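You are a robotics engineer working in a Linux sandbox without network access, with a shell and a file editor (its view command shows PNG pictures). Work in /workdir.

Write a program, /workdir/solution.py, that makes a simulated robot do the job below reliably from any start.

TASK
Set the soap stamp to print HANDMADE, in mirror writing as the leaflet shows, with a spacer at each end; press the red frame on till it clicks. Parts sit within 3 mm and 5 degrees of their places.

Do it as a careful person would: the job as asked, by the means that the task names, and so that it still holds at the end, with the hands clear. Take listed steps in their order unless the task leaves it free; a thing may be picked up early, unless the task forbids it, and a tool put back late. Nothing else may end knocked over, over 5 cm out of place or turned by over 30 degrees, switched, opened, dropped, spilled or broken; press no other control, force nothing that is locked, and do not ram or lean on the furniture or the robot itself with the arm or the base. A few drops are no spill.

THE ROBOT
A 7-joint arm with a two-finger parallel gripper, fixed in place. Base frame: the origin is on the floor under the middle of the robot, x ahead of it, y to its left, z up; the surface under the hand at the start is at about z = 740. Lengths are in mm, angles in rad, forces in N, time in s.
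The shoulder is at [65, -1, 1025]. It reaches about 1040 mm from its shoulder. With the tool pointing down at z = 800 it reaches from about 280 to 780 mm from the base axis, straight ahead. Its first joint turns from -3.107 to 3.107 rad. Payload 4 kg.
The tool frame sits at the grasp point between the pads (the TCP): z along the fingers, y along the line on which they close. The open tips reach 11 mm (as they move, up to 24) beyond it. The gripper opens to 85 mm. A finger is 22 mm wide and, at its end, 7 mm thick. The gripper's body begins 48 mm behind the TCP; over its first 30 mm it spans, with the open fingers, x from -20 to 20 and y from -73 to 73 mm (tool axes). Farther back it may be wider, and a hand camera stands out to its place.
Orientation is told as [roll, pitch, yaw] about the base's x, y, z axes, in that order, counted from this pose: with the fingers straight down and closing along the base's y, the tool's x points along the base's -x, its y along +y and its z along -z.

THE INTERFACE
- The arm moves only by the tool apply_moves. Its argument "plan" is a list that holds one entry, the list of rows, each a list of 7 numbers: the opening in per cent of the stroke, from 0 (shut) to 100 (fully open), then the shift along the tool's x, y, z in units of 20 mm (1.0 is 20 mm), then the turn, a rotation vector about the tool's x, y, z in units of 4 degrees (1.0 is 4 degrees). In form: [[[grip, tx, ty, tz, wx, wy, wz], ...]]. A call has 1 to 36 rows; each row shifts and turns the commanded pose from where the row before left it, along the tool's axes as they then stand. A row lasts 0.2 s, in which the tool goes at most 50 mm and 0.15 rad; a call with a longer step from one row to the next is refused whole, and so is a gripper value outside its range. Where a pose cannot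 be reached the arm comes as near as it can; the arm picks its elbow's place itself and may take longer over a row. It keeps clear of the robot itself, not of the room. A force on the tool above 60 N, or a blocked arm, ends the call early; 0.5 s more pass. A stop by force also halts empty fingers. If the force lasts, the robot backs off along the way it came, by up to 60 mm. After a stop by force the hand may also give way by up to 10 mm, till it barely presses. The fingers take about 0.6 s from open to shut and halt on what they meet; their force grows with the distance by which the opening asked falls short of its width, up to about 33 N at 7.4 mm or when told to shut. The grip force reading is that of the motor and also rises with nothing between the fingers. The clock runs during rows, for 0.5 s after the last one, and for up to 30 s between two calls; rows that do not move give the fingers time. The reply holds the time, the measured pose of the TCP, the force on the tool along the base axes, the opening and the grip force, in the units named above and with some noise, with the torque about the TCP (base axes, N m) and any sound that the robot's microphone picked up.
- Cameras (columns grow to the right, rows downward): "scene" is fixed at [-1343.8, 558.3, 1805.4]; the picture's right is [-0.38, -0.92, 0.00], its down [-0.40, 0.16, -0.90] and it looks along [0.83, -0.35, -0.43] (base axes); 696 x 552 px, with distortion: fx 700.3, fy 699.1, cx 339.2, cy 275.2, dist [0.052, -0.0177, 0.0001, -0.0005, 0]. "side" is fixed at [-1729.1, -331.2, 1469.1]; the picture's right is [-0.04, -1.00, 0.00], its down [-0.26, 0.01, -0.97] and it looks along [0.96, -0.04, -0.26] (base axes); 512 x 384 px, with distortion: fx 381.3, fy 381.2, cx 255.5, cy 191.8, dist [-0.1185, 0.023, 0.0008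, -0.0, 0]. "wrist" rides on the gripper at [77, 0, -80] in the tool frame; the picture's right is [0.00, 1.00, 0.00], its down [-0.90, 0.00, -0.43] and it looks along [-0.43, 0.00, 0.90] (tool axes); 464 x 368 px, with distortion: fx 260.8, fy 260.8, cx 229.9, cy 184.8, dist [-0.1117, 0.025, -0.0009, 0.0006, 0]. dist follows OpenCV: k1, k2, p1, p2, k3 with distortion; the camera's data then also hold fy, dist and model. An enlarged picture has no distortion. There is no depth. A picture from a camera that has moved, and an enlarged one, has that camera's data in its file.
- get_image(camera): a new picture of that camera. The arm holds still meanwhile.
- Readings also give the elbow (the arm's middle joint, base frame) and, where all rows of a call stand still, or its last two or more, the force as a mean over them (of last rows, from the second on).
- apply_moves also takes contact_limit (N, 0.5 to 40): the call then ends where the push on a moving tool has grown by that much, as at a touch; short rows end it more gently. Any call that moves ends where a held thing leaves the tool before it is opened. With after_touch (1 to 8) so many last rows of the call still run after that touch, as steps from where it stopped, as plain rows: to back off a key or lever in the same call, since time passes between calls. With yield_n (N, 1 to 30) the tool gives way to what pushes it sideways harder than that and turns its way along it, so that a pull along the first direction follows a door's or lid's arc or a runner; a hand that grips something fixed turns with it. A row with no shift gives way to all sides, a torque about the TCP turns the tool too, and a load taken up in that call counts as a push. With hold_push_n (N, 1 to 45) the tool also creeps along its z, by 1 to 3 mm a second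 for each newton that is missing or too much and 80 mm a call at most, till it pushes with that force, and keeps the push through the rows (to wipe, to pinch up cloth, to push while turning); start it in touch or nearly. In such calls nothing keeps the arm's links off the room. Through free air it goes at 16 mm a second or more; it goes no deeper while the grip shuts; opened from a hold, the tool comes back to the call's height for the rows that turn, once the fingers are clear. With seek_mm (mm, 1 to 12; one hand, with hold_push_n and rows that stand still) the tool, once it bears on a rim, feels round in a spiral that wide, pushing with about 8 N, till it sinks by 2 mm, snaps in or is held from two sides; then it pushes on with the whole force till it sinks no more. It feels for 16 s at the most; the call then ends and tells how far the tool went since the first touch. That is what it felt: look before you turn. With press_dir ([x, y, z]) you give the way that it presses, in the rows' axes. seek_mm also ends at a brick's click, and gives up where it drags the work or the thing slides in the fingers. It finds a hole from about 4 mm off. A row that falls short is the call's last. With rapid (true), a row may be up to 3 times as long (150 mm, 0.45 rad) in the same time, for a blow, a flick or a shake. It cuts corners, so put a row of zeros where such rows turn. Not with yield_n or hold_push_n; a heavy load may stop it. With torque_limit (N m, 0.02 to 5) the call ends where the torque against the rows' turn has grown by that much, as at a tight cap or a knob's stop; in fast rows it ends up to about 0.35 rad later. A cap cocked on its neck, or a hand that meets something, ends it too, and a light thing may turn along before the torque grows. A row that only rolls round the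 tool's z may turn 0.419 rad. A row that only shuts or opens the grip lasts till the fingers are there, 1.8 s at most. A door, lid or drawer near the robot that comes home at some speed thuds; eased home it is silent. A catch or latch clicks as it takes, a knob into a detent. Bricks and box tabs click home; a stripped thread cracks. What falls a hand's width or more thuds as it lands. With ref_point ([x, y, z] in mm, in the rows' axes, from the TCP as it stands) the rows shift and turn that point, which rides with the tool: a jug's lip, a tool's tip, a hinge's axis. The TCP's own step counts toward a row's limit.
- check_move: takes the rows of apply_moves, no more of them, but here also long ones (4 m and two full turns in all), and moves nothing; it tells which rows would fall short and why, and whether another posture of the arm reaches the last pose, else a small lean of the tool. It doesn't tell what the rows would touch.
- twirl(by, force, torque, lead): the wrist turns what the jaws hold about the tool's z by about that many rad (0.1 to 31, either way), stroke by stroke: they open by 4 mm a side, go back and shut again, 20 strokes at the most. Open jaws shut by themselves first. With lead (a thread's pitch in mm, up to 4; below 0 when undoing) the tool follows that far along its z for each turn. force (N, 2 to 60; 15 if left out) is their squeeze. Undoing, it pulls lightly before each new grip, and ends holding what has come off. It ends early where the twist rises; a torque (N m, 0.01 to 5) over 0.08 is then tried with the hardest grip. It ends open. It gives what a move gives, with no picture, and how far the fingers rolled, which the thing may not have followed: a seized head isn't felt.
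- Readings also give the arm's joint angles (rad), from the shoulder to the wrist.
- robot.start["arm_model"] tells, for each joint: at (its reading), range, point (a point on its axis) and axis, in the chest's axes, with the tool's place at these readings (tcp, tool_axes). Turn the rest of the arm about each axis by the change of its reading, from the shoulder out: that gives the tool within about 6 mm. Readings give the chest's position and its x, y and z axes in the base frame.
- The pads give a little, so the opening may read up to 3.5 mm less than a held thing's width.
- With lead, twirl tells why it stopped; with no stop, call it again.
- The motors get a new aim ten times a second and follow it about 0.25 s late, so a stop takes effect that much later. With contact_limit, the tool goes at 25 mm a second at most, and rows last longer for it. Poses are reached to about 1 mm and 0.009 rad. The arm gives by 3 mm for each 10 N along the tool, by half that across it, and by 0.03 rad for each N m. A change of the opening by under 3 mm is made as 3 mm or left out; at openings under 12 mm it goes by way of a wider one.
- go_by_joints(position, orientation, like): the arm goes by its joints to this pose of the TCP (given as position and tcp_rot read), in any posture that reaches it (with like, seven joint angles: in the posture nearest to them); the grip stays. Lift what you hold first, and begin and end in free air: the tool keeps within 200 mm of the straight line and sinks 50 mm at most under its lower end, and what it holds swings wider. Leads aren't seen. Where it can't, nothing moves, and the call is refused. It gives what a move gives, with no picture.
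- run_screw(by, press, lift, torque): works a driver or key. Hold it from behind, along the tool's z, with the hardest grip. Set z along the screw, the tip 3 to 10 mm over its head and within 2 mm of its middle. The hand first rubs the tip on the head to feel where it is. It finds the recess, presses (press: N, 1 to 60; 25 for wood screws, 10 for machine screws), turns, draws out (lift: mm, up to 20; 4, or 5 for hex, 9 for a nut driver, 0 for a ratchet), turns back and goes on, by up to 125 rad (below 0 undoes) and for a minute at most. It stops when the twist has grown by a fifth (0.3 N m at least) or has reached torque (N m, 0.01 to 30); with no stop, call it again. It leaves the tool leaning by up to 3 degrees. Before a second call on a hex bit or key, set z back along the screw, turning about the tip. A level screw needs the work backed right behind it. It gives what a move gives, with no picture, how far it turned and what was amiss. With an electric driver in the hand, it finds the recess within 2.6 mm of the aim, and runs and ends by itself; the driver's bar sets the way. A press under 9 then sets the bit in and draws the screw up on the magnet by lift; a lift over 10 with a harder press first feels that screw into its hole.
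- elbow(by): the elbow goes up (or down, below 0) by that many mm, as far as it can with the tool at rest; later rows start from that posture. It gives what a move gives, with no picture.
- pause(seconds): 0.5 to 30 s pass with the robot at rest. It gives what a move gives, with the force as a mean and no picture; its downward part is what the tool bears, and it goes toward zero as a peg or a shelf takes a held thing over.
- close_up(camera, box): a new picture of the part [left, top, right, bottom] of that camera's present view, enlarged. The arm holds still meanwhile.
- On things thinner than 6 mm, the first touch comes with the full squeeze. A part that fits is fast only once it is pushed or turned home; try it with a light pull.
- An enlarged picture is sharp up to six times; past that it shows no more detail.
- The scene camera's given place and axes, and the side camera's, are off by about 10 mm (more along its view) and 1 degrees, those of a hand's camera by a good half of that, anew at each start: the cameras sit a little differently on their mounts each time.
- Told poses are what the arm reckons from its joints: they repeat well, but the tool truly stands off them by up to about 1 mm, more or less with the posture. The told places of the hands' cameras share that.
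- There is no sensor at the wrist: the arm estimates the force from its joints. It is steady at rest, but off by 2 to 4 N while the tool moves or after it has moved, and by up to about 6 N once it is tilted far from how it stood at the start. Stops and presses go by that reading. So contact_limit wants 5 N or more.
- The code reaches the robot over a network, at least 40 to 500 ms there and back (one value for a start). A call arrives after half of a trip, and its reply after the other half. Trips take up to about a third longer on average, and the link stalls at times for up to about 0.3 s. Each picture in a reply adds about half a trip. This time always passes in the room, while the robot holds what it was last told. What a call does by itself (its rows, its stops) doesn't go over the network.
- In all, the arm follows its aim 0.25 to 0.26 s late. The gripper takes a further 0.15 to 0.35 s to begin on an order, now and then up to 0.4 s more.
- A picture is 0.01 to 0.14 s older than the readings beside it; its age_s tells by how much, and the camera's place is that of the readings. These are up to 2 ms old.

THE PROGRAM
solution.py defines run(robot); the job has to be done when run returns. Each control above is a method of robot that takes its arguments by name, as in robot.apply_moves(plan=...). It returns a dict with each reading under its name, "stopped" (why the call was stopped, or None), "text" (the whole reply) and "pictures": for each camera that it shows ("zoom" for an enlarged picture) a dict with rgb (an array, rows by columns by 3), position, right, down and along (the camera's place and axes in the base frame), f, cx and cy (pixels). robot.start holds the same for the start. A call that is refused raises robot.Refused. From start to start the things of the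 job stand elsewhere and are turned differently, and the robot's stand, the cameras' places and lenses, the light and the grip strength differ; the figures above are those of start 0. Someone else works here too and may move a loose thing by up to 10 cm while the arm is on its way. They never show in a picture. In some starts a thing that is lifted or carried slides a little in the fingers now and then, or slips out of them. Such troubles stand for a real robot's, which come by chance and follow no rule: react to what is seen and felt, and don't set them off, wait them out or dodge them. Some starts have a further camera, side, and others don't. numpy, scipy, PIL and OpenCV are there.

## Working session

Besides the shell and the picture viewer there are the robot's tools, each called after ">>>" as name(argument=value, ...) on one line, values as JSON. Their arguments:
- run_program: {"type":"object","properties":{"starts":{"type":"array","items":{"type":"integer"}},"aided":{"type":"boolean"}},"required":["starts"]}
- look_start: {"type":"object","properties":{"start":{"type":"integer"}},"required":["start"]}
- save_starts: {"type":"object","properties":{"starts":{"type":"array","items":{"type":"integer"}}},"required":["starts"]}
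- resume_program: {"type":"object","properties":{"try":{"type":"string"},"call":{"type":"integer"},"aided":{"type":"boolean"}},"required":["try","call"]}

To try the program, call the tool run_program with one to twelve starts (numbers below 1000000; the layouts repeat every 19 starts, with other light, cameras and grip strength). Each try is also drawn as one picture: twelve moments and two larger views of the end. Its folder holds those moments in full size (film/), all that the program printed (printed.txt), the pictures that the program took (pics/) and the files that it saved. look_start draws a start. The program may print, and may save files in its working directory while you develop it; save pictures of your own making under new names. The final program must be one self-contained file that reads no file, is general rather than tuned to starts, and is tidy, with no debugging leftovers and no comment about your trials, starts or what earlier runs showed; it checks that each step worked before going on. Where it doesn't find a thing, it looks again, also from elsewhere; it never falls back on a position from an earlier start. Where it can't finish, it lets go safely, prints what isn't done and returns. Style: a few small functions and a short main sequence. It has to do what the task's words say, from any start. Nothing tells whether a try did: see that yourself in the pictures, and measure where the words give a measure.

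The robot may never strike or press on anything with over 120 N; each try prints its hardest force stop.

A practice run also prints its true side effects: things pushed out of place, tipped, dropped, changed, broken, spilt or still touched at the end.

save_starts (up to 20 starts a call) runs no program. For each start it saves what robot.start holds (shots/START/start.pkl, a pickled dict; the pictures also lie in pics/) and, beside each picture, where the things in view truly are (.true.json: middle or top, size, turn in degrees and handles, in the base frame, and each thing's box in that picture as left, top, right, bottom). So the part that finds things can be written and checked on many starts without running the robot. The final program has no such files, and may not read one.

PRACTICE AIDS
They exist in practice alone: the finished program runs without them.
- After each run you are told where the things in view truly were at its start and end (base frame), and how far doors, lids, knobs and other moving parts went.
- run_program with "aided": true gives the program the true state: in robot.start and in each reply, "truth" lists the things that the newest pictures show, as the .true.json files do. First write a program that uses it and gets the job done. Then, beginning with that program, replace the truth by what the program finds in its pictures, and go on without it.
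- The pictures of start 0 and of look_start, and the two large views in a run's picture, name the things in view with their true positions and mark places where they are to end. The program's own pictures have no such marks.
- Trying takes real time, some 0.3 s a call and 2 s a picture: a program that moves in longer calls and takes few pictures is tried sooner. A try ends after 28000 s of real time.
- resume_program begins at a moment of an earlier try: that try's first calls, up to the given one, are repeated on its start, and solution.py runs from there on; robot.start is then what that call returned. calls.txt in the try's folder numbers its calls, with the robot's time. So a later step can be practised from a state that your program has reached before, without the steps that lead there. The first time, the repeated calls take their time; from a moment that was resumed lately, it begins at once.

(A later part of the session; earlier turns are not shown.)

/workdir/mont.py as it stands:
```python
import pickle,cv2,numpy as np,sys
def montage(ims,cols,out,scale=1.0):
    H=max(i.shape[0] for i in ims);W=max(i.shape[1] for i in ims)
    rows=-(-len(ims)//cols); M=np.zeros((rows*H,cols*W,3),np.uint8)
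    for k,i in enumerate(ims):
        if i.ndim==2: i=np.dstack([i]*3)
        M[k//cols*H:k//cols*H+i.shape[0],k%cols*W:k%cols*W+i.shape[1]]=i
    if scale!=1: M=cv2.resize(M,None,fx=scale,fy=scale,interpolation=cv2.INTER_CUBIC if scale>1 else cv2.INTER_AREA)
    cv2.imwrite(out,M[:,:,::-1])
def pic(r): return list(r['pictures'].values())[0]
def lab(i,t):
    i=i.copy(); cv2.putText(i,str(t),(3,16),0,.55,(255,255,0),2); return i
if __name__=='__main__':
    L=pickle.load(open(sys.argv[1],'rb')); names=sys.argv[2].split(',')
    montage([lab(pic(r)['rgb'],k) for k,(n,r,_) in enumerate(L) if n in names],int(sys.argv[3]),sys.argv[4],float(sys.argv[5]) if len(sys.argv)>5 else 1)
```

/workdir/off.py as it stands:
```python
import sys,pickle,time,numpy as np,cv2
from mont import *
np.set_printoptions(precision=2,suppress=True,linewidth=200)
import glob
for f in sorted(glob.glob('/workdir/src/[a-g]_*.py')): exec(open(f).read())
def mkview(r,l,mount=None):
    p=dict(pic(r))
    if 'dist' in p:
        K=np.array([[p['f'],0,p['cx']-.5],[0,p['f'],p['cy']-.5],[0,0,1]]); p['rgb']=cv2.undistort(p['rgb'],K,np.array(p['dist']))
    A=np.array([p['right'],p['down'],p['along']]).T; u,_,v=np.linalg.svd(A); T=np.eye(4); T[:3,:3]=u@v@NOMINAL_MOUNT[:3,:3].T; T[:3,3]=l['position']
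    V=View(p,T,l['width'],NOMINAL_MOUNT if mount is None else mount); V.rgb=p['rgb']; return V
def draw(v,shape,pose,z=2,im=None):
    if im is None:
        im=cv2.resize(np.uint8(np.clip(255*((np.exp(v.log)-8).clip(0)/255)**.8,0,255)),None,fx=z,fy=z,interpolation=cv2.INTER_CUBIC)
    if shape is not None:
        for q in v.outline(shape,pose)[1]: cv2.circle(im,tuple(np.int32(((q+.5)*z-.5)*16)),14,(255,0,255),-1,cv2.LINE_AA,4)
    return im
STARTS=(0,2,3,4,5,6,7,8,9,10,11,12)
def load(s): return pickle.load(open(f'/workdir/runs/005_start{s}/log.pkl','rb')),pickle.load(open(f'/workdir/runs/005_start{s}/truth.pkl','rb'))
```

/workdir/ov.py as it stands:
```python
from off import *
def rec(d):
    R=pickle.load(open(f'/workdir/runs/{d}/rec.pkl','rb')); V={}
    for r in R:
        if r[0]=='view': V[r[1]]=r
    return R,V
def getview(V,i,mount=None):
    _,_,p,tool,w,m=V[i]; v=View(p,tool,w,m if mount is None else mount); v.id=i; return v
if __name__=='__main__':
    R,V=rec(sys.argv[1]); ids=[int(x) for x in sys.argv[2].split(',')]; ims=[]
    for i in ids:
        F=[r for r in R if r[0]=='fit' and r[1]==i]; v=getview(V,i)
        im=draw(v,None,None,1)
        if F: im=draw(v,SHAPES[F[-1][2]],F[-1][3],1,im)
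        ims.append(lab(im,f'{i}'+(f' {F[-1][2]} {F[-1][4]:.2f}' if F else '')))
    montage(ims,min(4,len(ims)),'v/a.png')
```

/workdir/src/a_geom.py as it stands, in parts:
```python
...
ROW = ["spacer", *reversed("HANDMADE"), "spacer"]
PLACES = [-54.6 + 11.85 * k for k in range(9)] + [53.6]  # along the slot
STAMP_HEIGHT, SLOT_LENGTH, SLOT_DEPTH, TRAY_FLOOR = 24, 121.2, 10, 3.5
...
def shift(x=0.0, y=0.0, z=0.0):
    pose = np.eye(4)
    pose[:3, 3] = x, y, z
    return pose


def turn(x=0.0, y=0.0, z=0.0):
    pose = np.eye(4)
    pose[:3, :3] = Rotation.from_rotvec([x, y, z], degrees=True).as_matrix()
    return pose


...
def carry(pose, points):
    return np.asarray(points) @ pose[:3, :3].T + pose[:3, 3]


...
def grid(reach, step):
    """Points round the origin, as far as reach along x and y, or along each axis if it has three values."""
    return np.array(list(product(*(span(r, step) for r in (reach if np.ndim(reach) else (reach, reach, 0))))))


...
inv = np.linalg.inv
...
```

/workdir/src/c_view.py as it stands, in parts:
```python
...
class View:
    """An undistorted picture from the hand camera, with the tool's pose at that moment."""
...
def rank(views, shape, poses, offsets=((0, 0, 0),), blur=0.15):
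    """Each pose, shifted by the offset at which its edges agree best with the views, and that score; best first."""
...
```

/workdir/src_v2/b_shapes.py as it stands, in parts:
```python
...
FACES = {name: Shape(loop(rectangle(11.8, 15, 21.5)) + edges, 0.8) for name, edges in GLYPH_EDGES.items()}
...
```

```bash
cd /workdir; for r in 013_start2 013_start4; do grep -n "settle.*stamp\|> review\|DROP" runs/$r/dbg.txt | head -12 | cut -c1-60; done; cat > p4.py <<'E'
from ov import *
ims=[]
for d,ids in (('013_start2',(28,62,82)),('013_start4',(28,60,89)),('013_start6',(28,124,214))):
    R,V=rec(d)
    for i in ids:
        j=min((r for r in R if r[0]=='fit' and r[2]=='stamp' and r[1]>=i-1),key=lambda r:r[1])
        v=getview(V,j[1]); im=draw(v,None,None,2)[:,230:700]; ims.append(lab(np.ascontiguousarray(im),f'{d} {j[1]}'))
montage(ims,5,'v/a.png')
E
python3 p4.py
```

```text
4:[3] < settle (v3) stamp [489.56 398.82 764.     0.     0. 
24:[26] > review   real 57
26:[28] < settle (v28) stamp [ 486.27  401.99  763.3    -0. 
77:[54] < settle (v54) stamp [ 486.05  401.86  763.3    -0. 
81:[58] NOTE DROP spacer down [516.3, 435.9, 801.2]
86:[60] > review   real 128
88:[62] < settle (v62) stamp [ 486.44  402.3   763.3    -0. 
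107:[76] < settle (v76) stamp [ 486.06  402.13  763.3    -0.
108:[77] NOTE DROP spacer over [516.1, 436.1, 820.9]
113:[79] > review   real 161
115:[81] < settle (v81) stamp [ 486.44  402.89  763.3    -0.
4:[3] < settle (v3) stamp [441.75 368.73 764.     0.     0. 
24:[26] > review   real 41
26:[28] < settle (v28) stamp [ 441.42  374.02  762.6    -0. 
71:[52] < settle (v52) stamp [ 441.23  373.81  762.6    -0. 
75:[56] NOTE DROP spacer down [467.2, 411.0, 803.5]
80:[58] > review   real 93
82:[60] < settle (v60) stamp [ 441.29  374.3   762.6    -0. 
107:[74] < settle (v74) stamp [ 441.4   373.6   762.6    -0.
119:[84] > review   real 136
121:[86] < settle (v86) stamp [ 441.37  374.09  762.6    -0.
165:[113] < settle (v113) stamp [ 441.24  373.71  762.6    -
174:[121] < settle (v121) stamp [ 441.44  374.25  762.6    -
```

View /workdir/v/a.png

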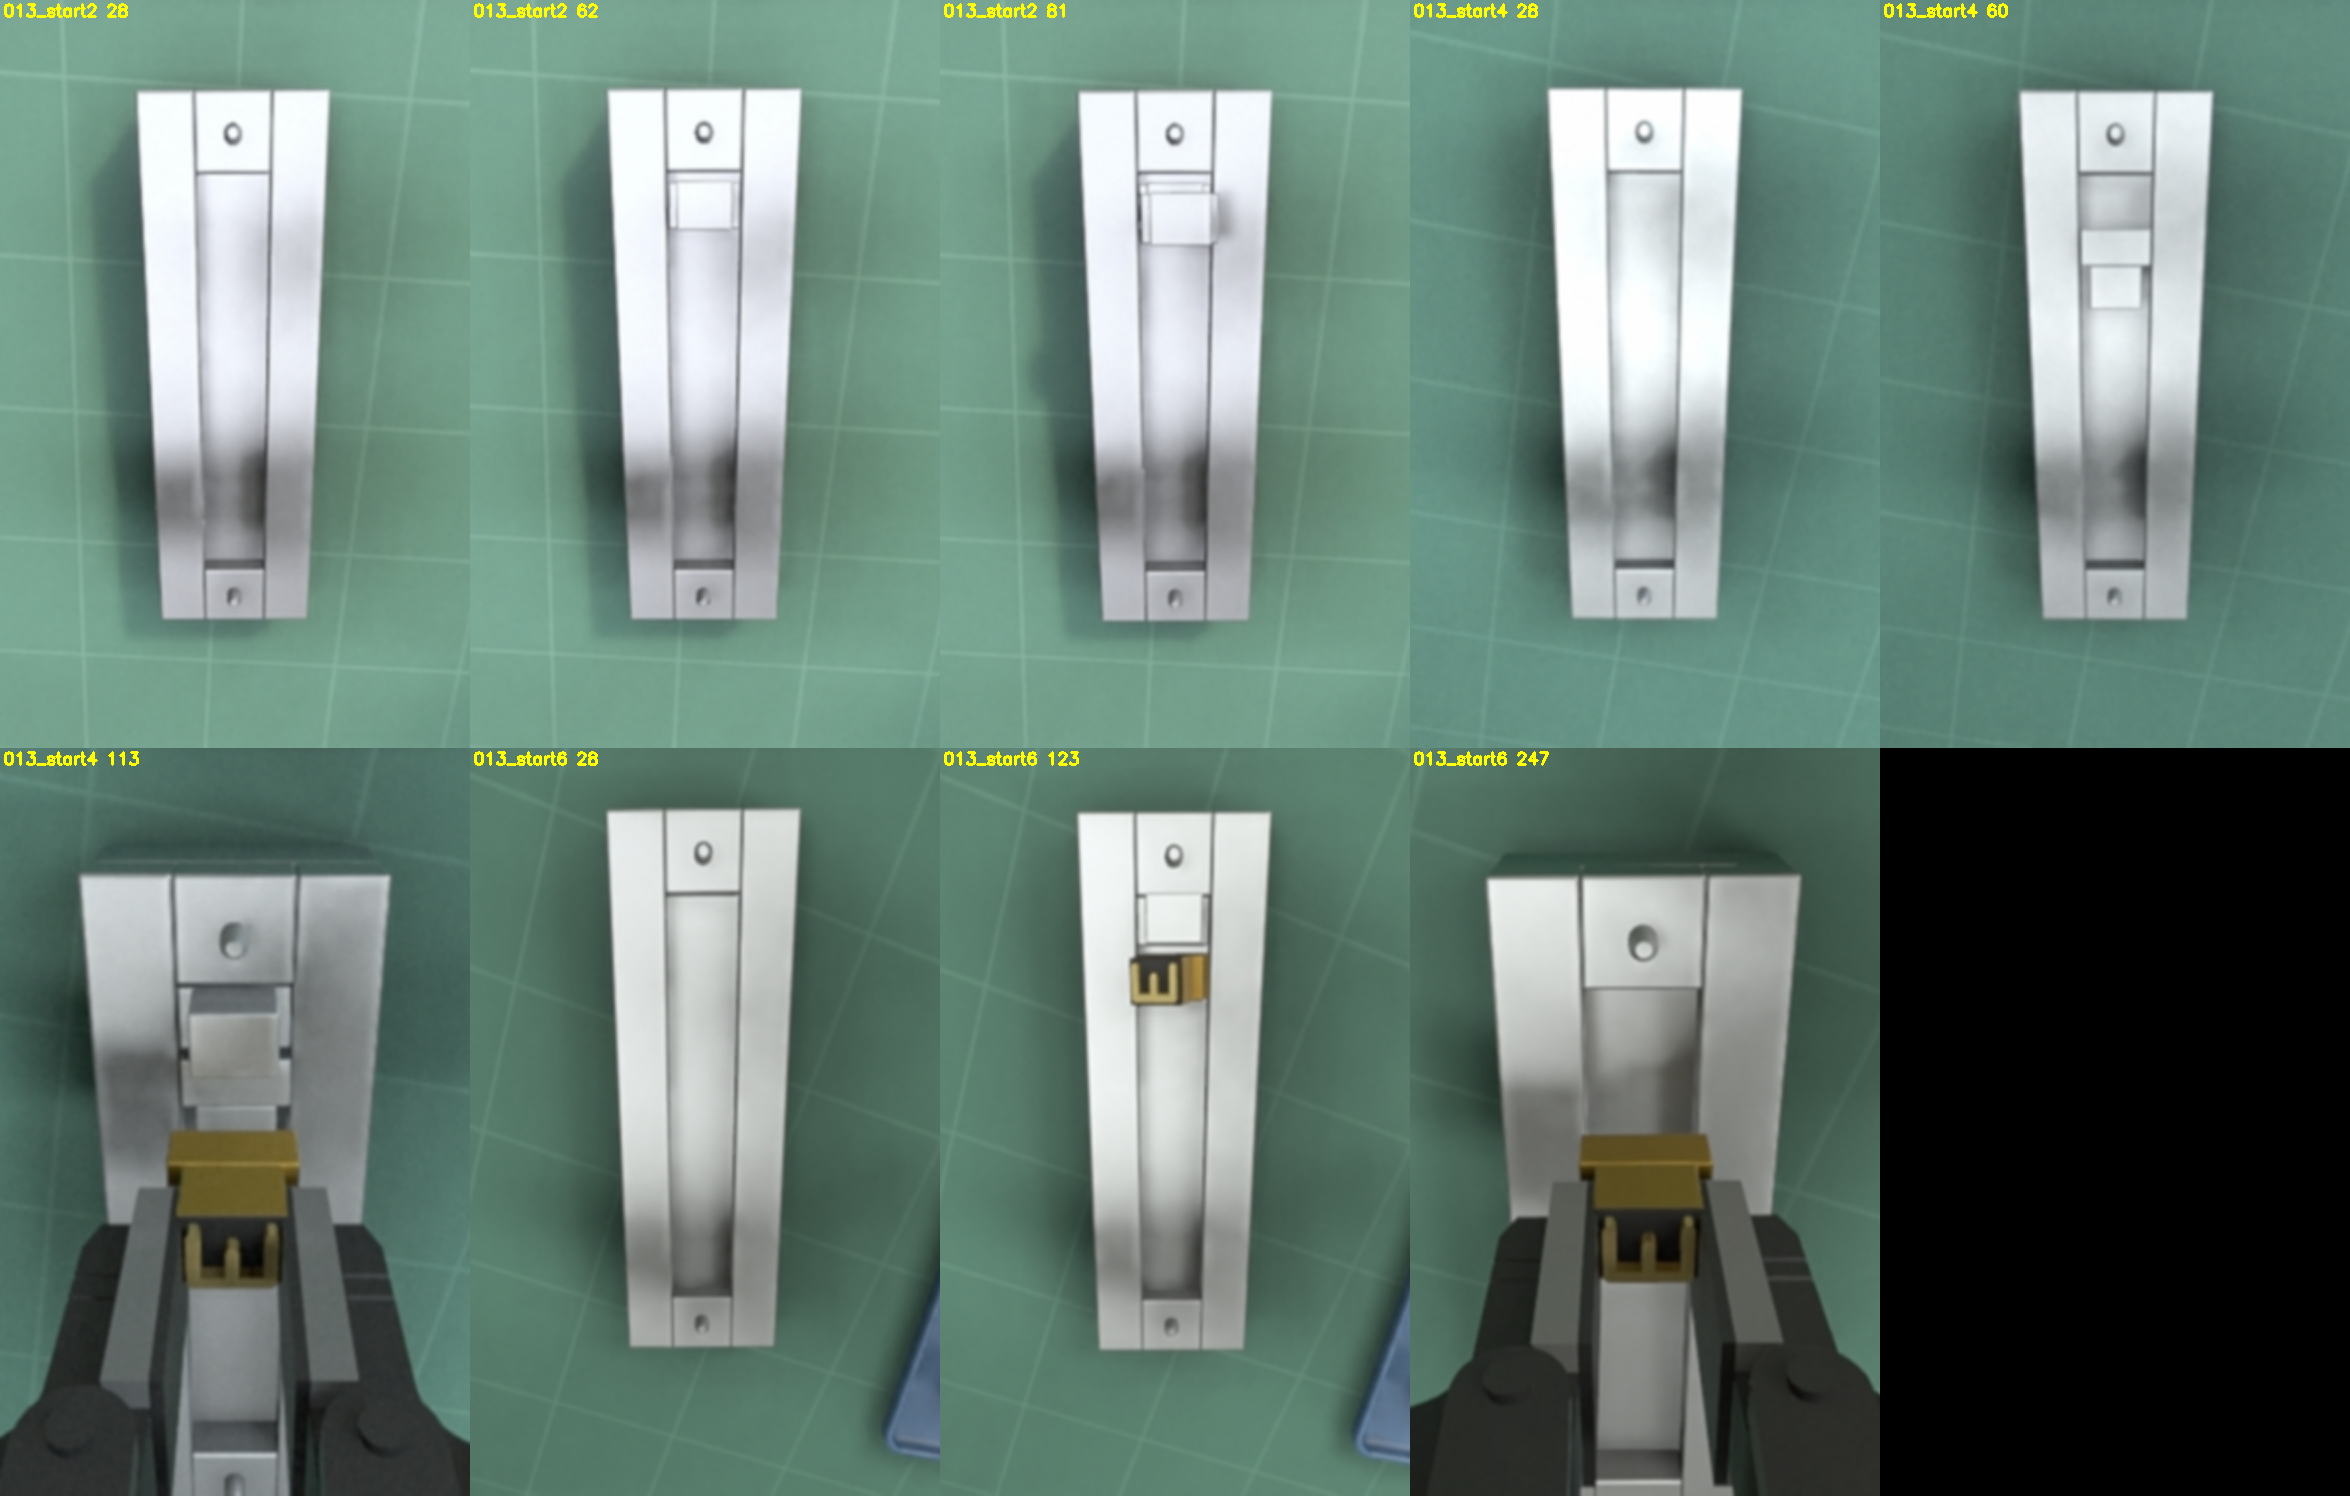

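```bash
cd /workdir; cat > p5.py <<'E'
from ov import *
import re,os
def reviews(d):
    R,V=rec(d); T={r[1]:r[2] for r in R if r[0]=='truth'}
    L=open(f'runs/{d}/dbg.txt').read().split('\n'); out=[]
    ns=[int(re.match(r'\[(\d+)',l)[1]) for l in L if '> review' in l]
    for n in ns:
        st=[r for r in R if r[0]=='state' and r[1]==n][-1][2]
        f=min((r for r in R if r[0]=='fit' and r[2]=='stamp' and r[1]>n),key=lambda r:r[1])
        stamp=f[3]; on=[]
        for t in T[f[1]] or []:
            if 'block' in t['name'] and 'stamp' not in t['name'] or 'spacer' in t['name']:
                p=carry(inv(stamp),t['middle'])
                if abs(p[0])<85 and abs(p[1])<35: on.append((t['name'].split()[1],p))
        out.append((f[1],st['count'],stamp,V[f[1]],on))
    return out
if __name__=='__main__':
    A={d:reviews(d) for d in sorted(os.listdir('runs')) if d[:3] in ('012','013')}
    pickle.dump(A,open('rev.pkl','wb'))
    for d,a in A.items(): print(d,[(r[0],r[1],len(r[4])) for r in a][:22])
E
python3 - <<'E'
import pickle
R=pickle.load(open('/workdir/runs/013_start2/rec.pkl','rb'))
print([r for r in R if r[0]=='truth'][12][2])
E
python3 p5.py
```

```text
[{'name': 'steel stamp block', 'centre': [486.0, 402.0, 755.0], 'size': [160.0, 52.0, 31.0], 'yaw': 48.0, 'tilt': 0, 'foot_top_z': [740.0, 771.0]}, {'name': 'letter e block', 'centre': [660.0, 253.0, 756.0], 'size': [12.0, 20.0, 24.0], 'yaw': -45.0, 'tilt': 0, 'foot_top_z': [744.0, 768.0]}, {'name': 'letter d block', 'centre': [622.0, 215.0, 756.0], 'size': [12.0, 20.0, 24.0], 'yaw': -45.0, 'tilt': 0, 'foot_top_z': [744.0, 768.0]}, {'name': 'letter a block', 'centre': [682.0, 156.0, 756.0], 'size': [12.0, 20.0, 24.0], 'yaw': -45.0, 'tilt': 0, 'foot_top_z': [744.0, 768.0]}, {'name': 'letter m block', 'centre':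 [601.0, 313.0, 756.0], 'size': [12.0, 20.0, 24.0], 'yaw': -45.0, 'tilt': 0, 'foot_top_z': [744.0, 768.0]}, {'name': 'letter d block', 'centre': [720.0, 194.0, 756.0], 'size': [12.0, 20.0, 24.0], 'yaw': -45.0, 'tilt': 0, 'foot_top_z': [744.0, 768.0]}, {'name': 'letter n block', 'centre': [563.0, 274.0, 756.0], 'size': [12.0, 20.0, 24.0], 'yaw': -45.0, 'tilt': 0, 'foot_top_z': [744.0, 768.0]}, {'name': 'letter a block', 'centre': [690.0, 223.0, 756.0], 'size': [12.0, 20.0, 24.0], 'yaw': -45.0, 'tilt': 0, 'foot_top_z': [744.0, 768.0]}, {'name': 'letter h block', 'centre': [652.0, 185.0, 756.0], 'size': [12.0, 20.0, 24.0], 'yaw': -45.0, 'tilt': 0, 'foot_top_z': [744.0, 768.0]}, {'name': 'blank spacer', 'centre': [257.0, 534.0, 755.0], 'size': [12.0, 20.0, 22.0], 'yaw': -50.0, 'tilt': 0, 'foot_top_z': [744.0, 765.0]}, {'name': 'blank spacer', 'centre': [295.0, 487.0, 755.0], 'size': [12.0, 20.0, 22.0], 'yaw': -50.0, 'tilt': 0, 'foot_top_z': [744.0, 765.0]}, {'name': 'red keeper frame', 'centre': [318.0, 546.0, 749.0], 'size': [156.0, 40.0, 10.0], 'yaw': -50.0, 'tilt': 0, 'foot_top_z': [744.0, 753.0]}, {'name': 'letter t block', 'centre': [593.0, 245.0, 756.0], 'size': [12.0, 20.0, 24.0], 'yaw': -45.0, 'tilt': 0, 'foot_top_z': [744.0, 768.0]}, {'name': 'letter l block', 'centre': [631.0, 283.0, 756.0], 'size': [12.0, 20.0, 24.0], 'yaw': -45.0, 'tilt': 0, 'foot_top_z': [744.0, 768.0]}, {'name': 'frame tray', 'centre': [299.0, 530.0, 745.0], 'size': [200.0, 125.0, 11.0], 'yaw': -50.0, 'tilt': 0, 'foot_top_z': [740.0, 751.0]}, {'name': 'type tray', 'centre': [641.0, 234.0, 745.0], 'size': [225.0, 125.0, 11.0], 'yaw': -45.0, 'tilt': 0, 'foot_top_z': [740.0, 751.0]}]Traceback (most recent call last):
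  File "/workdir/p5.py", line 18, in <module>
    A={d:reviews(d) for d in sorted(os.listdir('runs')) if d[:3] in ('012','013')}
         ~~~~~~~^^^
  File "/workdir/p5.py", line 13, in reviews
    p=carry(inv(stamp),t['middle'])
                       ~^^^^^^^^^^
KeyError: 'middle'
```

```bash
cd /workdir; sed -i "s/t\['middle'\]/t['centre']/" p5.py; python3 p5.py; cat > p6.py <<'E'
from off import *
A=pickle.load(open('rev.pkl','rb'))
def plan(r):
    _,_,p,tool,w,m=r[3]; v=View(p,tool,w,m); return v.plan(r[2]@shift(z=6),90,0.5)[1][110:-110]
def edges(p):
    g=np.gradient(p.mean(2)); return np.float32(np.hypot(*g))
def change(a,b):
    ea,eb=edges(a),edges(b); k=np.ones((5,5))
    new=np.maximum(ea-1.5*cv2.dilate(eb,k),eb-1.5*cv2.dilate(ea,k))
    m=np.float32(new>TH)
    return m,cv2.blur(m,(41,41))
TH=float(sys.argv[1]); ims=[]
for d,a in A.items():
    ref={}; out=[]
    for r in a[:24]:
        p=plan(r); 
        if r[1] not in ref: ref[r[1]]=(p,len(r[4])); continue
        m,s=change(p,ref[r[1]][0]); extra=len(r[4])-ref[r[1]][1]
        out.append('%d:%d:%.3f'%(r[0],extra,s.max()))
        if d[:3]=='013' and len(ims)<24 and (d!='013_start4' or r[0]<200):
            im=np.uint8(np.clip(np.exp(p)-8,0,255)); im[m>0]=(255,0,255); ims.append(lab(np.ascontiguousarray(im),f'{d[4:]} {r[0]} {extra} {s.max():.2f}'))
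    print(d,*out)
montage(ims,5,'v/a.png')
E
python3 p6.py 0.012
```

```text
012_start11 [(28, 0, 0), (67, 1, 1), (93, 2, 2), (119, 3, 3), (157, 4, 4), (183, 5, 5), (209, 6, 6), (235, 7, 7), (261, 8, 8), (287, 9, 9), (325, 9, 9), (364, 10, 10)]
012_start3 [(28, 0, 0), (67, 1, 1), (93, 2, 2), (119, 3, 3), (157, 4, 4), (183, 5, 5), (209, 6, 6), (235, 7, 7), (261, 8, 8), (287, 9, 9), (321, 10, 10)]
012_start5 [(28, 0, 0), (60, 1, 1), (98, 2, 2), (124, 3, 3), (150, 4, 4), (164, 4, 4), (203, 5, 5), (235, 6, 6), (261, 7, 7), (287, 8, 8), (313, 9, 9), (350, 10, 10)]
012_start9 [(28, 0, 0), (74, 1, 1), (100, 2, 2), (126, 3, 3), (152, 4, 4), (178, 5, 5), (204, 6, 6), (230, 7, 7), (256, 8, 8), (282, 9, 9), (337, 9, 9), (394, 9, 9), (447, 10, 10)]
013_start0 [(28, 0, 0), (75, 1, 1), (91, 1, 2), (151, 2, 2), (176, 3, 3), (201, 4, 4), (217, 4, 4), (252, 5, 5), (277, 6, 6), (302, 7, 7), (327, 8, 8), (343, 8, 8), (397, 8, 8), (433, 9, 9), (483, 10, 10)]
013_start2 [(28, 0, 0), (62, 0, 1), (81, 0, 2)]
013_start4 [(28, 0, 0), (60, 0, 1), (86, 1, 2), (161, 1, 2), (184, 1, 3), (235, 1, 3), (331, 1, 2), (361, 1, 3), (437, 1, 2), (501, 1, 2), (573, 1, 2), (641, 1, 2), (719, 1, 2), (787, 1, 2), (861, 1, 2), (933, 1, 2), (1005, 1, 2), (1077, 1, 2), (1147, 1, 2), (1217, 1, 2), (1285, 1, 2), (1353, 1, 2)]
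013_start6 [(28, 0, 0), (50, 0, 0), (92, 1, 1), (123, 1, 2), (176, 1, 2), (199, 1, 2), (259, 2, 1), (284, 3, 2), (302, 3, 3), (326, 3, 3), (386, 4, 3), (411, 5, 4), (436, 6, 5), (461, 7, 6), (486, 8, 7), (511, 9, 8), (544, 10, 9)]
012_start11 325:0:0.001
012_start3
012_start5 164:0:0.045
012_start9 337:0:0.004 394:0:0.017
013_start0 91:1:0.402 217:0:0.004 343:0:0.016 397:0:0.002
013_start2 62:1:0.163 81:2:0.284
013_start4 60:1:0.293 161:0:0.027 184:1:0.427 235:1:0.447 331:0:0.170 361:1:0.500 437:0:0.177 501:0:0.185 573:0:0.202 641:0:0.204 719:0:0.196 787:0:0.210 861:0:0.177 933:0:0.205 1005:0:0.230 1077:0:0.249 1147:0:0.250 1217:0:0.202 1285:0:0.214 1353:0:0.191 1423:0:0.230 1495:0:0.239
013_start6 50:0:0.007 123:1:0.500 176:1:0.540 199:1:0.576 302:1:0.558 326:1:0.559
```

View /workdir/v/a.png

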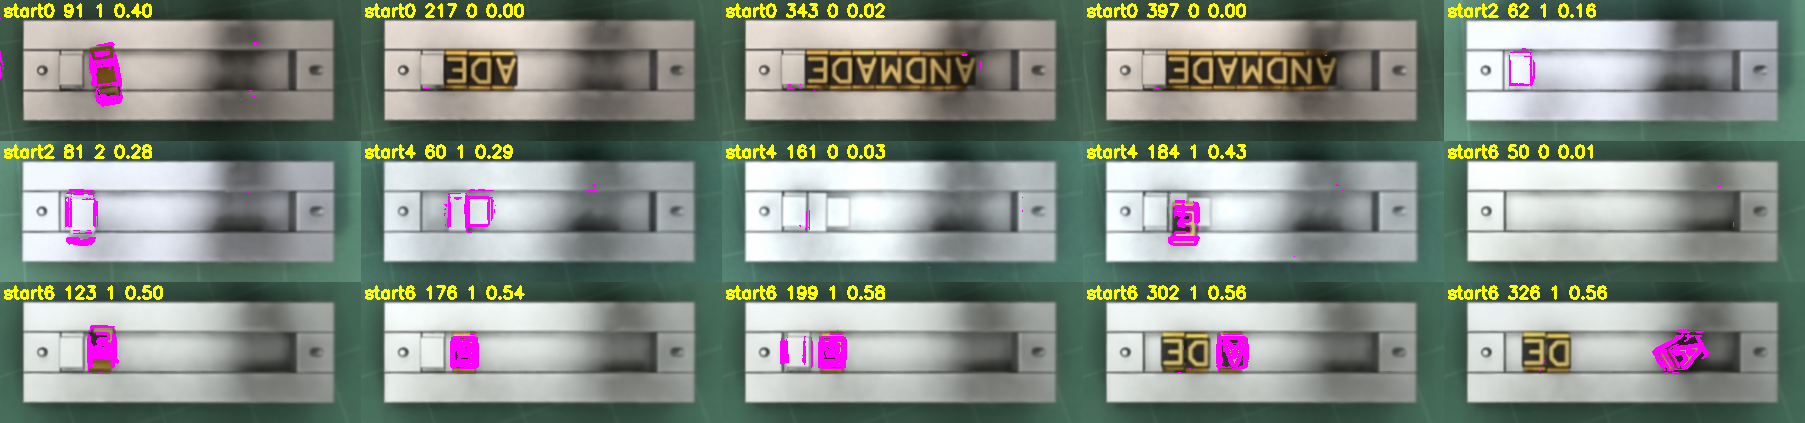

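```bash
cd /workdir; awk -F'[][]' '$2>=376 && $2<=470' runs/013_start4/dbg.txt | grep -v best_spot | sed 's/  */ /g; s/ t [0-9.]* / /' | cut -c1-210
```

```text
[376] < triangulate (v364 v372 v374 v376) <4020> = ([435.1 365.7 762.3 37.39 118.88 -20.34] 0.77)
[376] TRI [364, 372, 374, 376] [442.62 360.42 756.24] tilt 123 score 0.77
[376] < identify v364 = None
[376] LOOSE M L T N H D A D A block block
[377] move 10 [482.2 378.9 922.2] miss [ 0.75 -0.18 0.4 -0.11 -0.17 0.16] F [-0.1, 0.1, 0.6] w 85.0 q [-17 70 12 70 85]
[378] > set_block real 786
[378] < find_block E = (block [435.1 365.7 762.3 37.39 118.88 -20.34])
[378] > stand_up [435.1 365.7 762.3 37.39 118.88 -20.34] real 786
[379] move 5 [384.3 273.8 947.6] miss [ 0.6 -0.68 1. -0.17 -0.29 -0.09] F [0.3, -0.8, 1.5] w 85.0 q [-20 99 9 60 86]
[380] < free_place = [345.58 271.43 738.6 0. 0. 0. ]
[381] move 23 [443. 361.7 890.7] miss [-0.42 -1.09 0.94 -0.25 0. -0.08] F [0.1, -0.8, 2.1] w 26.9 q [ 23 83 -16 62 -65]
[382] move 3 [442.4 360.7 820.5] miss [-0.34 0.07 1.14 -0.02 0. -0.13] F [0.4, -1.4, 2.1] w 26.9 q [ 21 88 -18 52 -63]
[382] > take [442.67 360.49 786.64 171.53 -54.09 -0.07] [ -9.18 -0. 24.35 85.35 0. 158.48] 9 real 795
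[383] move 7 7 [442.5 360.9 800.2] miss [-0.33 -0.22 0.44 -0.13 0. -0.13] F [0.9, -1.3, 1.0] w 26.9 q [ 20 89 -19 49 -63]
[384] move 13 7 [442.9 360.6 787.1] miss [ 0.13 -0.23 -0.46 -0.02 0. -0.13] F [-0.5, -0.4, 4.2] w 26.9 q [ 20 89 -19 47 -63]
[385] move 4 [442.9 360.9 787.1] miss [-0.05 -0.47 -0.46 0.1 0. -0.19] F [0.0, -0.5, 4.6] w 26.9 q [ 20 89 -19 47 -63]
[386] move 3 [443. 361. 787.5] miss [-0.02 -0.61 -0.86 0.1 0.11 -0.19] F [-0.3, 0.5, 5.4] w 19.9 q [ 20 89 -19 47 -63]
[387] move 3 12 [442.6 360.4 793.8] miss [-0. 0.11 0.84 0.1 0.11 -0.19] F [0.7, 0.4, -0.8] w 19.9 q [ 20 89 -19 48 -63]
[388] move 3 [442.5 360.6 809. ] miss [-0.2 0. 0.6 0.1 0.11 -0.19] F [1.8, -0.8, 0.3] w 19.9 q [ 20 89 -19 50 -63]
[388] > put_down [334.17 283.43 770.07 148.2 -63.6 43.9 ] real 806
[389] move 7 [334. 284.1 808.8] miss [-0.85 -0.34 0.19 -0.09 0.17 0.13] F [0.8, -0.4, 0.5] w 19.9 q [ 48 110 -5 43 -103]
[390] move 8 7 [334.4 283.4 783.8] miss [ 0.06 -0.11 0.35 -0.14 0.12 0.13] F [1.5, -2.2, 1.7] w 19.9 q [ 46 110 -6 40 -103]
[391] move 13 7 [334.9 283.4 771.4] miss [ 1.16 -0.51 -0.83 -0.14 0.12 0.13] F [-0.2, -1.1, 4.9] w 19.9 q [ 45 110 -7 39 -104]
[392] move 4 [335. 283.5 771.2] miss [ 1.86 -0.65 -1.93 -0.09 0.29 0.13] F [-0.6, -1.3, 9.8] w 19.9 q [ 45 110 -7 39 -104]
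[393] move 3 [334.9 283.6 771.4] miss [ 1.85 -0.65 -2.18 -0.14 0.12 0.04] F [-0.1, -1.0, 1.8] w 28.1 q [ 45 110 -7 39 -104]
[394] move 5 [323. 295.7 795.2] miss [ 0.58 -0.36 0.62 -0.02 0.12 0.04] F [1.4, -0.9, 0.1] w 28.1 q [ 47 108 -6 43 -105]
[395] move 6 [322.2 295.7 848.6] miss [ 0.02 0.33 0.02 -0.02 -0.02 0.03] F [0.3, -1.1, -0.2] w 28.1 q [ 51 107 -3 50 -104]
[396] move 17 [345.6 271.1 849. ] miss [-0.21 0.25 -0.4 0.29 -0.11 -0.15] F [-0.3, -1.5, 1.9] w 27.7 q [ -2 113 1 40 -1]
[398] move 13 [346.4 271.1 848.8] miss [ 0.8 -0.37 -0.2 0.23 0.11 -0.07] F [1.3, 0.0, 0.9] w 28.1 q [ 22 114 -16 41 -74]
[400] move 24 [345.6 270.8 848.3] miss [-0.47 -0.42 0.3 -0.17 0.11 -0.16] F [0.1, -1.0, 0.3] w 28.1 q [-27 112 20 42 71]
[402] move 10 [345.7 270.8 848.2] miss [ 0.14 -0.62 0.4 0.23 -0.11 -0.12] F [-0.4, 0.3, -0.7] w 27.7 q [-46 112 35 47 127]
[403] < triangulate (v397 v399 v401 v403) <4020> = ([ 344.5 272.49 744.99 -100.41 44.03 99.92] 0.86)
[403] TRI [397, 399, 401, 403] [336.93 280.47 744.87] tilt 91 score 0.86
[403] < identify v397 = None
[403] LOOSE M L T N H D A D A block block
[404] move 36 [305.8 314.2 855.3] miss [-0.07 0.03 0.52 0.03 -0.15 0.01] F [1.2, -0.1, -0.2] w 28.1 q [ -25 106 -122 -80 20]
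[405] move 3 [303.4 316.7 856. ] miss [ 0.03 0.01 0.18 0.26 -0.08 0.02] F [1.5, -1.5, -0.5] w 28.1 q [ -22 95 -130 -88 19]
[406] move 3 [303.4 316.8 785.6] miss [-0.33 -0.06 0.36 0.08 0.09 -0.01] F [1.0, 0.0, 0.6] w 27.7 q [ -21 94 -127 -82 14]
[406] > take [322.05 296.59 764.54 133.95 -57. 64.81] [ 4.87 -0. 37.99 -0. -141.35 0. ] 9 real 871
[407] move 7 7 [314.9 304.6 772.8] miss [-0.06 -0.2 0.46 0.08 -0.02 -0.01] F [1.7, 0.1, -0.5] w 27.7 q [ -20 96 -125 -80 13]
[408] move 13 7 [322.2 296.1 764.1] miss [-0.07 0.22 0.64 0.08 -0.02 -0.01] F [1.2, 0.0, 0.3] w 27.7 q [ -19 97 -124 -78 12]
[409] move 4 [322.5 296.3 763.8] miss [-0.26 -0.14 0.86 0.08 -0.02 -0.01] F [0.6, -2.6, 0.1] w 27.7 q [ -19 97 -124 -78 12]
[410] move 3 [322.4 296.4 763.9] miss [-0.27 -0.13 0.69 0.08 -0.02 -0.01] F [1.1, -2.7, 0.8] w 15.2 q [ -19 97 -124 -78 12]
[411] move 3 12 [322.3 296.9 772.5] miss [-0.06 -0.4 -0.02 0.08 -0.02 -0.01] F [0.7, -1.6, -1.2] w 15.2 q [ -19 98 -125 -79 12]
[412] move 6 [322.3 296.6 822.4] miss [-0.05 -0.19 0.24 0.08 -0.02 -0.01] F [0.4, -1.1, -1.6] w 15.2 q [ -21 98 -127 -83 16]
[412] > put_down [ 356.31 260.14 775.52 -151.42 64.99 37.75] real 883
[413] move 12 [357.7 260.4 822.3] miss [ 0.79 -1.19 -0.16 0.08 0.21 -0.06] F [0.7, 0.6, 0.0] w 15.2 q [ -61 108 -154 -46 81]
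[414] move 10 7 [356.7 260.8 789.4] miss [-0.19 -0.63 0.23 0.08 0.21 -0.06] F [-1.2, -0.6, 1.0] w 15.2 q [ -58 109 -151 -42 80]
[415] move 13 7 [357.1 261. 776.7] miss [-0.62 -1.17 -1.01 0.08 0.21 -0.06] F [-0.1, -1.1, 2.3] w 15.2 q [ -56 109 -149 -41 80]
[416] move 4 [357.2 261. 776.5] miss [-1.16 -1.25 -2.19 -0.03 0.1 -0.06] F [-0.1, 0.6, 5.0] w 15.2 q [ -56 109 -149 -41 80]
[417] move 3 [357. 261. 774.5] miss [-0.35 -1.11 -0.36 0.08 0.1 -0.06] F [0.3, 0.3, 2.2] w 22.6 q [ -56 109 -150 -40 81]
[418] move 5 [367.4 249.8 803.3] miss [-0.37 -0.93 -0.96 -0.03 0.1 -0.06] F [-0.6, -1.5, 0.4] w 22.6 q [ -59 108 -152 -45 83]
[419] move 5 [367. 249.3 849.4] miss [-0.22 -0.02 -0.79 0.09 0.08 -0.05] F [-0.3, -0.1, 0.2] w 22.6 q [ -63 106 -156 -51 83]
[420] move 16 [346.1 271.9 849.6] miss [ 0.7 0.01 -1. 0. 0.17 -0.03] F [0.1, -1.2, 0.5] w 22.6 q [ -73 111 -123 -64 126]
[422] move 13 [346.1 272. 849.3] miss [-0.06 -0.77 -0.7 0.11 0.17 -0.13] F [0.5, -1.4, 1.0] w 22.6 q [ -53 112 -139 -50 51]
[424] move 24 [345.2 271.8 849.4] miss [ 0.53 -0.02 -0.8 -0.06 -0.01 19.26] F [1.1, 0.2, 1.6] w 22.6 q [-118 112 -98 -117 175] EXTRA ['out of reach, approached as far as the arm can: row 21 (row ']
[426] move 13 [344.3 271.5 849.2] miss [ 1.14 0.58 -0.6 -0.09 -0.27 88.75] F [1.5, -0.3, 1.1] w 22.6 q [-118 112 -98 -117 175] EXTRA ['out of reach, approached as far as the arm can: row 1 (row 1']
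[427] < triangulate (v421 v423 v425 v427) <4020> = ([348.47 269.6 739.57 -0.16 0.27 -47.02] 0.85)
[427] TRI [421, 423, 425, 427] [348.53 269.61 750.57] tilt 0 score 0.85
[428] < read_block v428 [348.47 269.6 739.57 0. 0. 0. ] 2 = (E [348.72 269.3 739.57 0. 0. 133. ])
[428] < identify v421 = None
[428] LOOSE M L T N H D A D A block E
[428] > set_block real 952
[428] < find_block E = (block [441.27 361.48 757.07 -16.58 -54.69 -31.75])
[428] > stand_up [441.27 361.48 757.07 -16.58 -54.69 -31.75] real 952
[429] move 4 [344.3 271.1 850.2] miss [ 26.66 -31.14 98.4 -0.09 -0.13 19.62] F [0.9, -0.3, 1.2] w 85.0 q [-118 112 -98 -117 175] EXTRA ['out of reach, approached as far as the arm can: row 1 (row 1']
[430] < free_place = [306.47 319.91 738.6 0. 0. 0. ]
[431] move 5 [343.9 273. 851.3] miss [ 11.16 -127.87 43.44 -0.12 -0.53 30.78] F [0.4, -1.0, -0.7] w 26.9 q [-118 112 -98 -117 175] EXTRA ['out of reach, approached as far as the arm can: row 1 (row 1']
[432] move 5 [343.9 273.8 850.5] miss [ 11.61 -126.76 -25.75 -0.12 -0.53 30.78] F [0.2, -1.3, 0.6] w 26.9 q [-118 112 -98 -117 175] EXTRA ['out of reach, approached as far as the arm can: row 1 (row 1']
[432] > take [425.35 372.13 790.56 53.22 171.84 0.55] [-19.16 0. 33.5 -0. 123.66 -0. ] 9 real 963
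[433] move 33 7 [342.6 274.6 850.4] miss [ 11.98 -114.25 -54.62 -0.12 -0.53 30.32] F [0.9, -2.0, 0.5] w 26.9 q [-118 112 -98 -117 175] EXTRA ['out of reach, approached as far as the arm can: row 1 (row 1']
[434] move 13 7 [345.2 276. 847.8] miss [ 11.78 -124.23 -58.04 -0.18 -0.55 30.78] F [1.3, -1.1, 1.3] w 26.9 q [-118 112 -98 -117 175] EXTRA ['out of reach, approached as far as the arm can: row 6 (row 6']
[434] MISHAP take something is in the fingers' way [345.2 276. 847.8]
[434] > tidy_up real 969
[435] move 9 [343. 276. 917.1] miss [ 13.59 -125.62 -35.31 -0.71 -0.81 30.77] F [-0.1, -0.1, 0.9] w 26.9 q [-121 107 -106 -118 175] EXTRA ['out of reach, approached as far as the arm can: row 7 (row 7']
[435] > review real 973
[436] move 9 [423.1 347. 922.1] miss [-0.35 0.28 0.5 -0.17 -0.11 0.18] F [0.4, -1.3, 2.0] w 85.0 q [ -97 84 -110 -99 140]
[437] < settle (v437) stamp [ 441.38 373.69 762.6 -0. -0. -124.9 ] = ([ 440.43 373.21 762.6 -0. -0. -124.95] 0.92)
[438] < seated 0 = True
[438] SEAT spacer [-0. -0.3 0. ] 0.84 True
[439] move 11 [387.8 289.3 922.1] miss [11.93 39.86 0.5 0.07 0.2 30.32] F [0.8, 0.6, -0.1] w 85.0 q [-119 98 -102 -117 175] EXTRA ['out of reach, approached as far as the arm can: row 7 (row 7']
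[440] < settle (v440) E [348.72 269.3 739.57 0. 0. 133. ] = ([348.47 269.15 739.57 0. 0. 132.7 ] 0.84)
[441] > set_block real 987
[441] < find_block E = (E [348.72 269.3 739.57 0. 0. 133. ])
[441] > pick E [348.72 269.3 739.57 0. 0. 133. ] real 987
[442] move 20 [321.1 299.3 861.1] miss [ 0.22 -0.26 -0.03 0.11 0.17 0.02] F [1.6, -1.0, 0.7] w 26.1 q [ -81 110 -120 -72 27]
[443] < settle (v443) E [348.72 269.3 739.57 0. 0. 133. ] = ([348.51 269.81 739.57 0. 0. 132.67] 0.76)
[444] move 3 [344.5 274. 814.1] miss [ 0.21 0.11 -0.03 -0.11 0.17 0.09] F [-0.2, -0.7, 1.3] w 26.1 q [ -77 113 -114 -68 27]
[445] < settle (v443 v445) E [348.51 269.81 739.57 0. 0. 132.67] = ([348.5 269.94 738.94 0. 0. 132.51] 0.87)
[445] > take [ 344.44 274.37 775.44 -164.76 72.49 0. ] [ 6. 0. 36.5 -0. -180. -0. ] 12.50 real 1000
[446] move 8 7 [344.6 274.1 789. ] miss [ 0.24 0.02 0.44 -0.11 0.17 -0.19] F [-0.1, -0.8, 1.0] w 26.1 q [ -74 114 -110 -66 25]
[447] move 13 7 [344.6 273.8 774.9] miss [ 0.53 0.27 0.54 -0.11 0.17 -0.08] F [0.9, 0.0, 1.7] w 26.1 q [ -73 115 -108 -65 24]
[448] move 4 [344.8 273.6 774.9] miss [ 0.81 0.26 0.54 -0.11 0.29 -0.08] F [0.1, -1.7, 0.9] w 26.1 q [ -73 115 -108 -65 24]
[449] move 3 [344.7 273.6 775.1] miss [ 0.74 0.33 0.34 -0.11 0.29 -0.08] F [-0.4, -1.8, 1.1] w 14.8 q [ -73 115 -108 -65 24]
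[450] move 3 12 [344.7 273.9 783.2] miss [ 0.52 0.13 0.24 0. 0.17 -0.08] F [-0.8, -1.4, 1.0] w 14.8 q [ -74 114 -109 -66 25]
[451] move 5 [344.5 273.5 820.9] miss [ 0.68 0.54 0.2 -0.11 0.17 -0.08] F [0.3, -0.9, -0.8] w 14.8 q [ -78 113 -114 -69 28]
[451] > insert E real 1022
[452] move 14 [459.5 400.1 819.8] miss [0.21 0.23 1.3 0.06 0. 0.07] F [0.5, -0.8, -0.3] w 14.8 q [ -85 77 -105 -88 145]
[453] < settle (v453) stamp [ 440.43 373.21 762.6 -0. -0. -124.95] = ([ 440.73 373.86 762.6 -0. -0. -124.94] 0.91)
[454] move 2 [459.6 400.1 820.1] miss [-0.44 0.44 0. 0. 0. 0.08] F [0.6, -1.0, -0.5] w 14.8 q [ -85 77 -105 -88 145]
[455] HELD E [-0. -0.22 1.79 -0. -0.7 -0. ] 0.77 at [-38.24 0.25 22.78]
[456] move 2 [459.9 400.2 815.3] miss [ 0.24 0.42 -0.07 -0. -0.01 0.08] F [1.0, -1.2, -0.1] w 14.8 q [ -85 78 -104 -87 145]
[457] move 5 7 [459.2 400.2 801. ] miss [-0.2 -0.22 0.23 0.11 -0.01 0.08] F [2.3, -0.9, 0.9] w 14.8 q [ -84 78 -103 -86 144]
[458] move 13 7 [459.2 400.4 800.5] miss [ 0.17 -0.27 -13.27 -0. -0.01 0.08] F [1.9, -1.4, 1.3] w 14.8 q [ -84 78 -103 -86 144] EXTRA ['stopped in row 5: the force on the tool changed by as much a']
[458] < lower_onto E = False
[459] move 3 [458.9 399.8 819.2] miss [-0.66 0.1 0.1 -0. -0.01 0.08] F [0.3, -0.6, 0.3] w 14.8 q [ -85 78 -105 -87 145]
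[460] move 2 [459.5 400.3 820.4] miss [-0.33 0.25 0.7 0. 0. 0.08] F [-0.2, -1.8, 0.3] w 14.8 q [ -84 76 -105 -88 146]
[461] < settle (v461) stamp [ 440.73 373.86 762.6 -0. -0. -124.94] = ([ 440.77 373.97 762.6 -0. -0. -124.87] 0.89)
[462] move 2 [460. 399.8 818.3] miss [-0.14 0.29 -0.07 0.23 -0.07 -0.19] F [0.1, -1.0, 0.2] w 14.8 q [ -84 77 -105 -87 146]
[463] HELD E [ 0. -0.22 1.76 -0. -0.69 -0. ] 0.75 at [-38.45 0.67 21.01]
[464] move 2 [460.1 399.5 815. ] miss [-0.34 0.54 0.26 0.23 -0.06 -0.19] F [-0.2, -1.8, 0.5] w 14.8 q [ -84 78 -105 -87 146]
[465] move 5 7 [460.4 399.9 801. ] miss [ 0.21 0.48 0.27 0.23 -0.06 -0.19] F [2.7, -1.5, 1.3] w 14.8 q [ -83 78 -104 -86 145]
[466] move 13 7 [460.6 400.1 800.8] miss [ 0.6 0.61 -13.53 0.23 -0.06 -0.19] F [1.7, -1.2, 2.5] w 14.8 q [ -83 78 -104 -86 145] EXTRA ['stopped in row 6: the force on the tool changed by as much a']
[466] < lower_onto E = False
[467] move 3 [460.1 399.8 819.1] miss [-0.53 -0.24 0.23 0.23 -0.06 -0.19] F [1.4, 0.5, -0.7] w 14.8 q [ -84 77 -105 -87 146]
[468] move 2 [459.3 401.4 820.7] miss [ 0.35 -0.48 0.4 -0.4 0. -0.19] F [0.3, -0.4, -0.1] w 14.8 q [ -84 76 -105 -88 146]
[469] < settle (v469) stamp [ 440.77 373.97 762.6 -0. -0. -124.87] = ([ 440.81 374.02 762.6 -0. -0. -124.83] 0.90)
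[470] move 2 [458. 400.7 818.6] miss [-0.61 -0.85 -0.34 0. -0.4 -0.16] F [1.1, -0.4, 0.1] w 14.8 q [ -84 77 -105 -87 146]
```

```bash
cd /workdir; cat > p7.py <<'E'
from off import *
A=pickle.load(open('rev.pkl','rb'))
def sc(v,st,k,name=None,rot=0):
    place=st@shift(PLACES[k],0,-SLOT_DEPTH)@turn(z=rot)
    return rank([v],FACES[name or ROW[k]],[place@turn(z=t) for t in (-2,0,2)],grid((2.1,.9,0),.3)@place[:3,:3].T)[0][1]
S={k:[] for k in 'let first last empty0 empty9 emptyL wrong rot'.split()}
for d,a in A.items():
    if d in('013_start4','013_start6','013_start2'): a=a[:1]
    for r in a:
        if r[1]!=len(r[4]): continue
        _,_,p,tool,w,m=r[3]; v=View(p,tool,w,m); n=r[1]
        for k in range(n):
            S['first' if k==0 else 'last' if k==9 else 'let'].append(sc(v,r[2],k))
        if 1<n<10:
            S['wrong']+=[sc(v,r[2],n-1,l) for l in 'HANDMETL' if l!=ROW[n-1]]
            if ROW[n-1] not in 'HN': S['rot'].append(sc(v,r[2],n-1,rot=180))
        if n<10: S['empty0' if n==0 else 'empty9' if n==9 else 'emptyL'].append(sc(v,r[2],n))
for k,s in S.items(): print(k,len(s),np.percentile(s,[0,10,50,90,100]))
E
python3 p7.py
```

```text
let 264 [0.64 0.71 0.8  0.85 0.88]
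first 57 [0.44 0.6  0.76 0.8  0.82]
last 5 [0.66 0.67 0.75 0.78 0.8 ]
empty0 8 [0.39 0.41 0.49 0.56 0.57]
empty9 8 [0.08 0.08 0.14 0.21 0.24]
emptyL 44 [0.06 0.13 0.24 0.34 0.39]
wrong 329 [0.35 0.43 0.53 0.64 0.81]
rot 34 [0.38 0.43 0.5  0.69 0.72]
```

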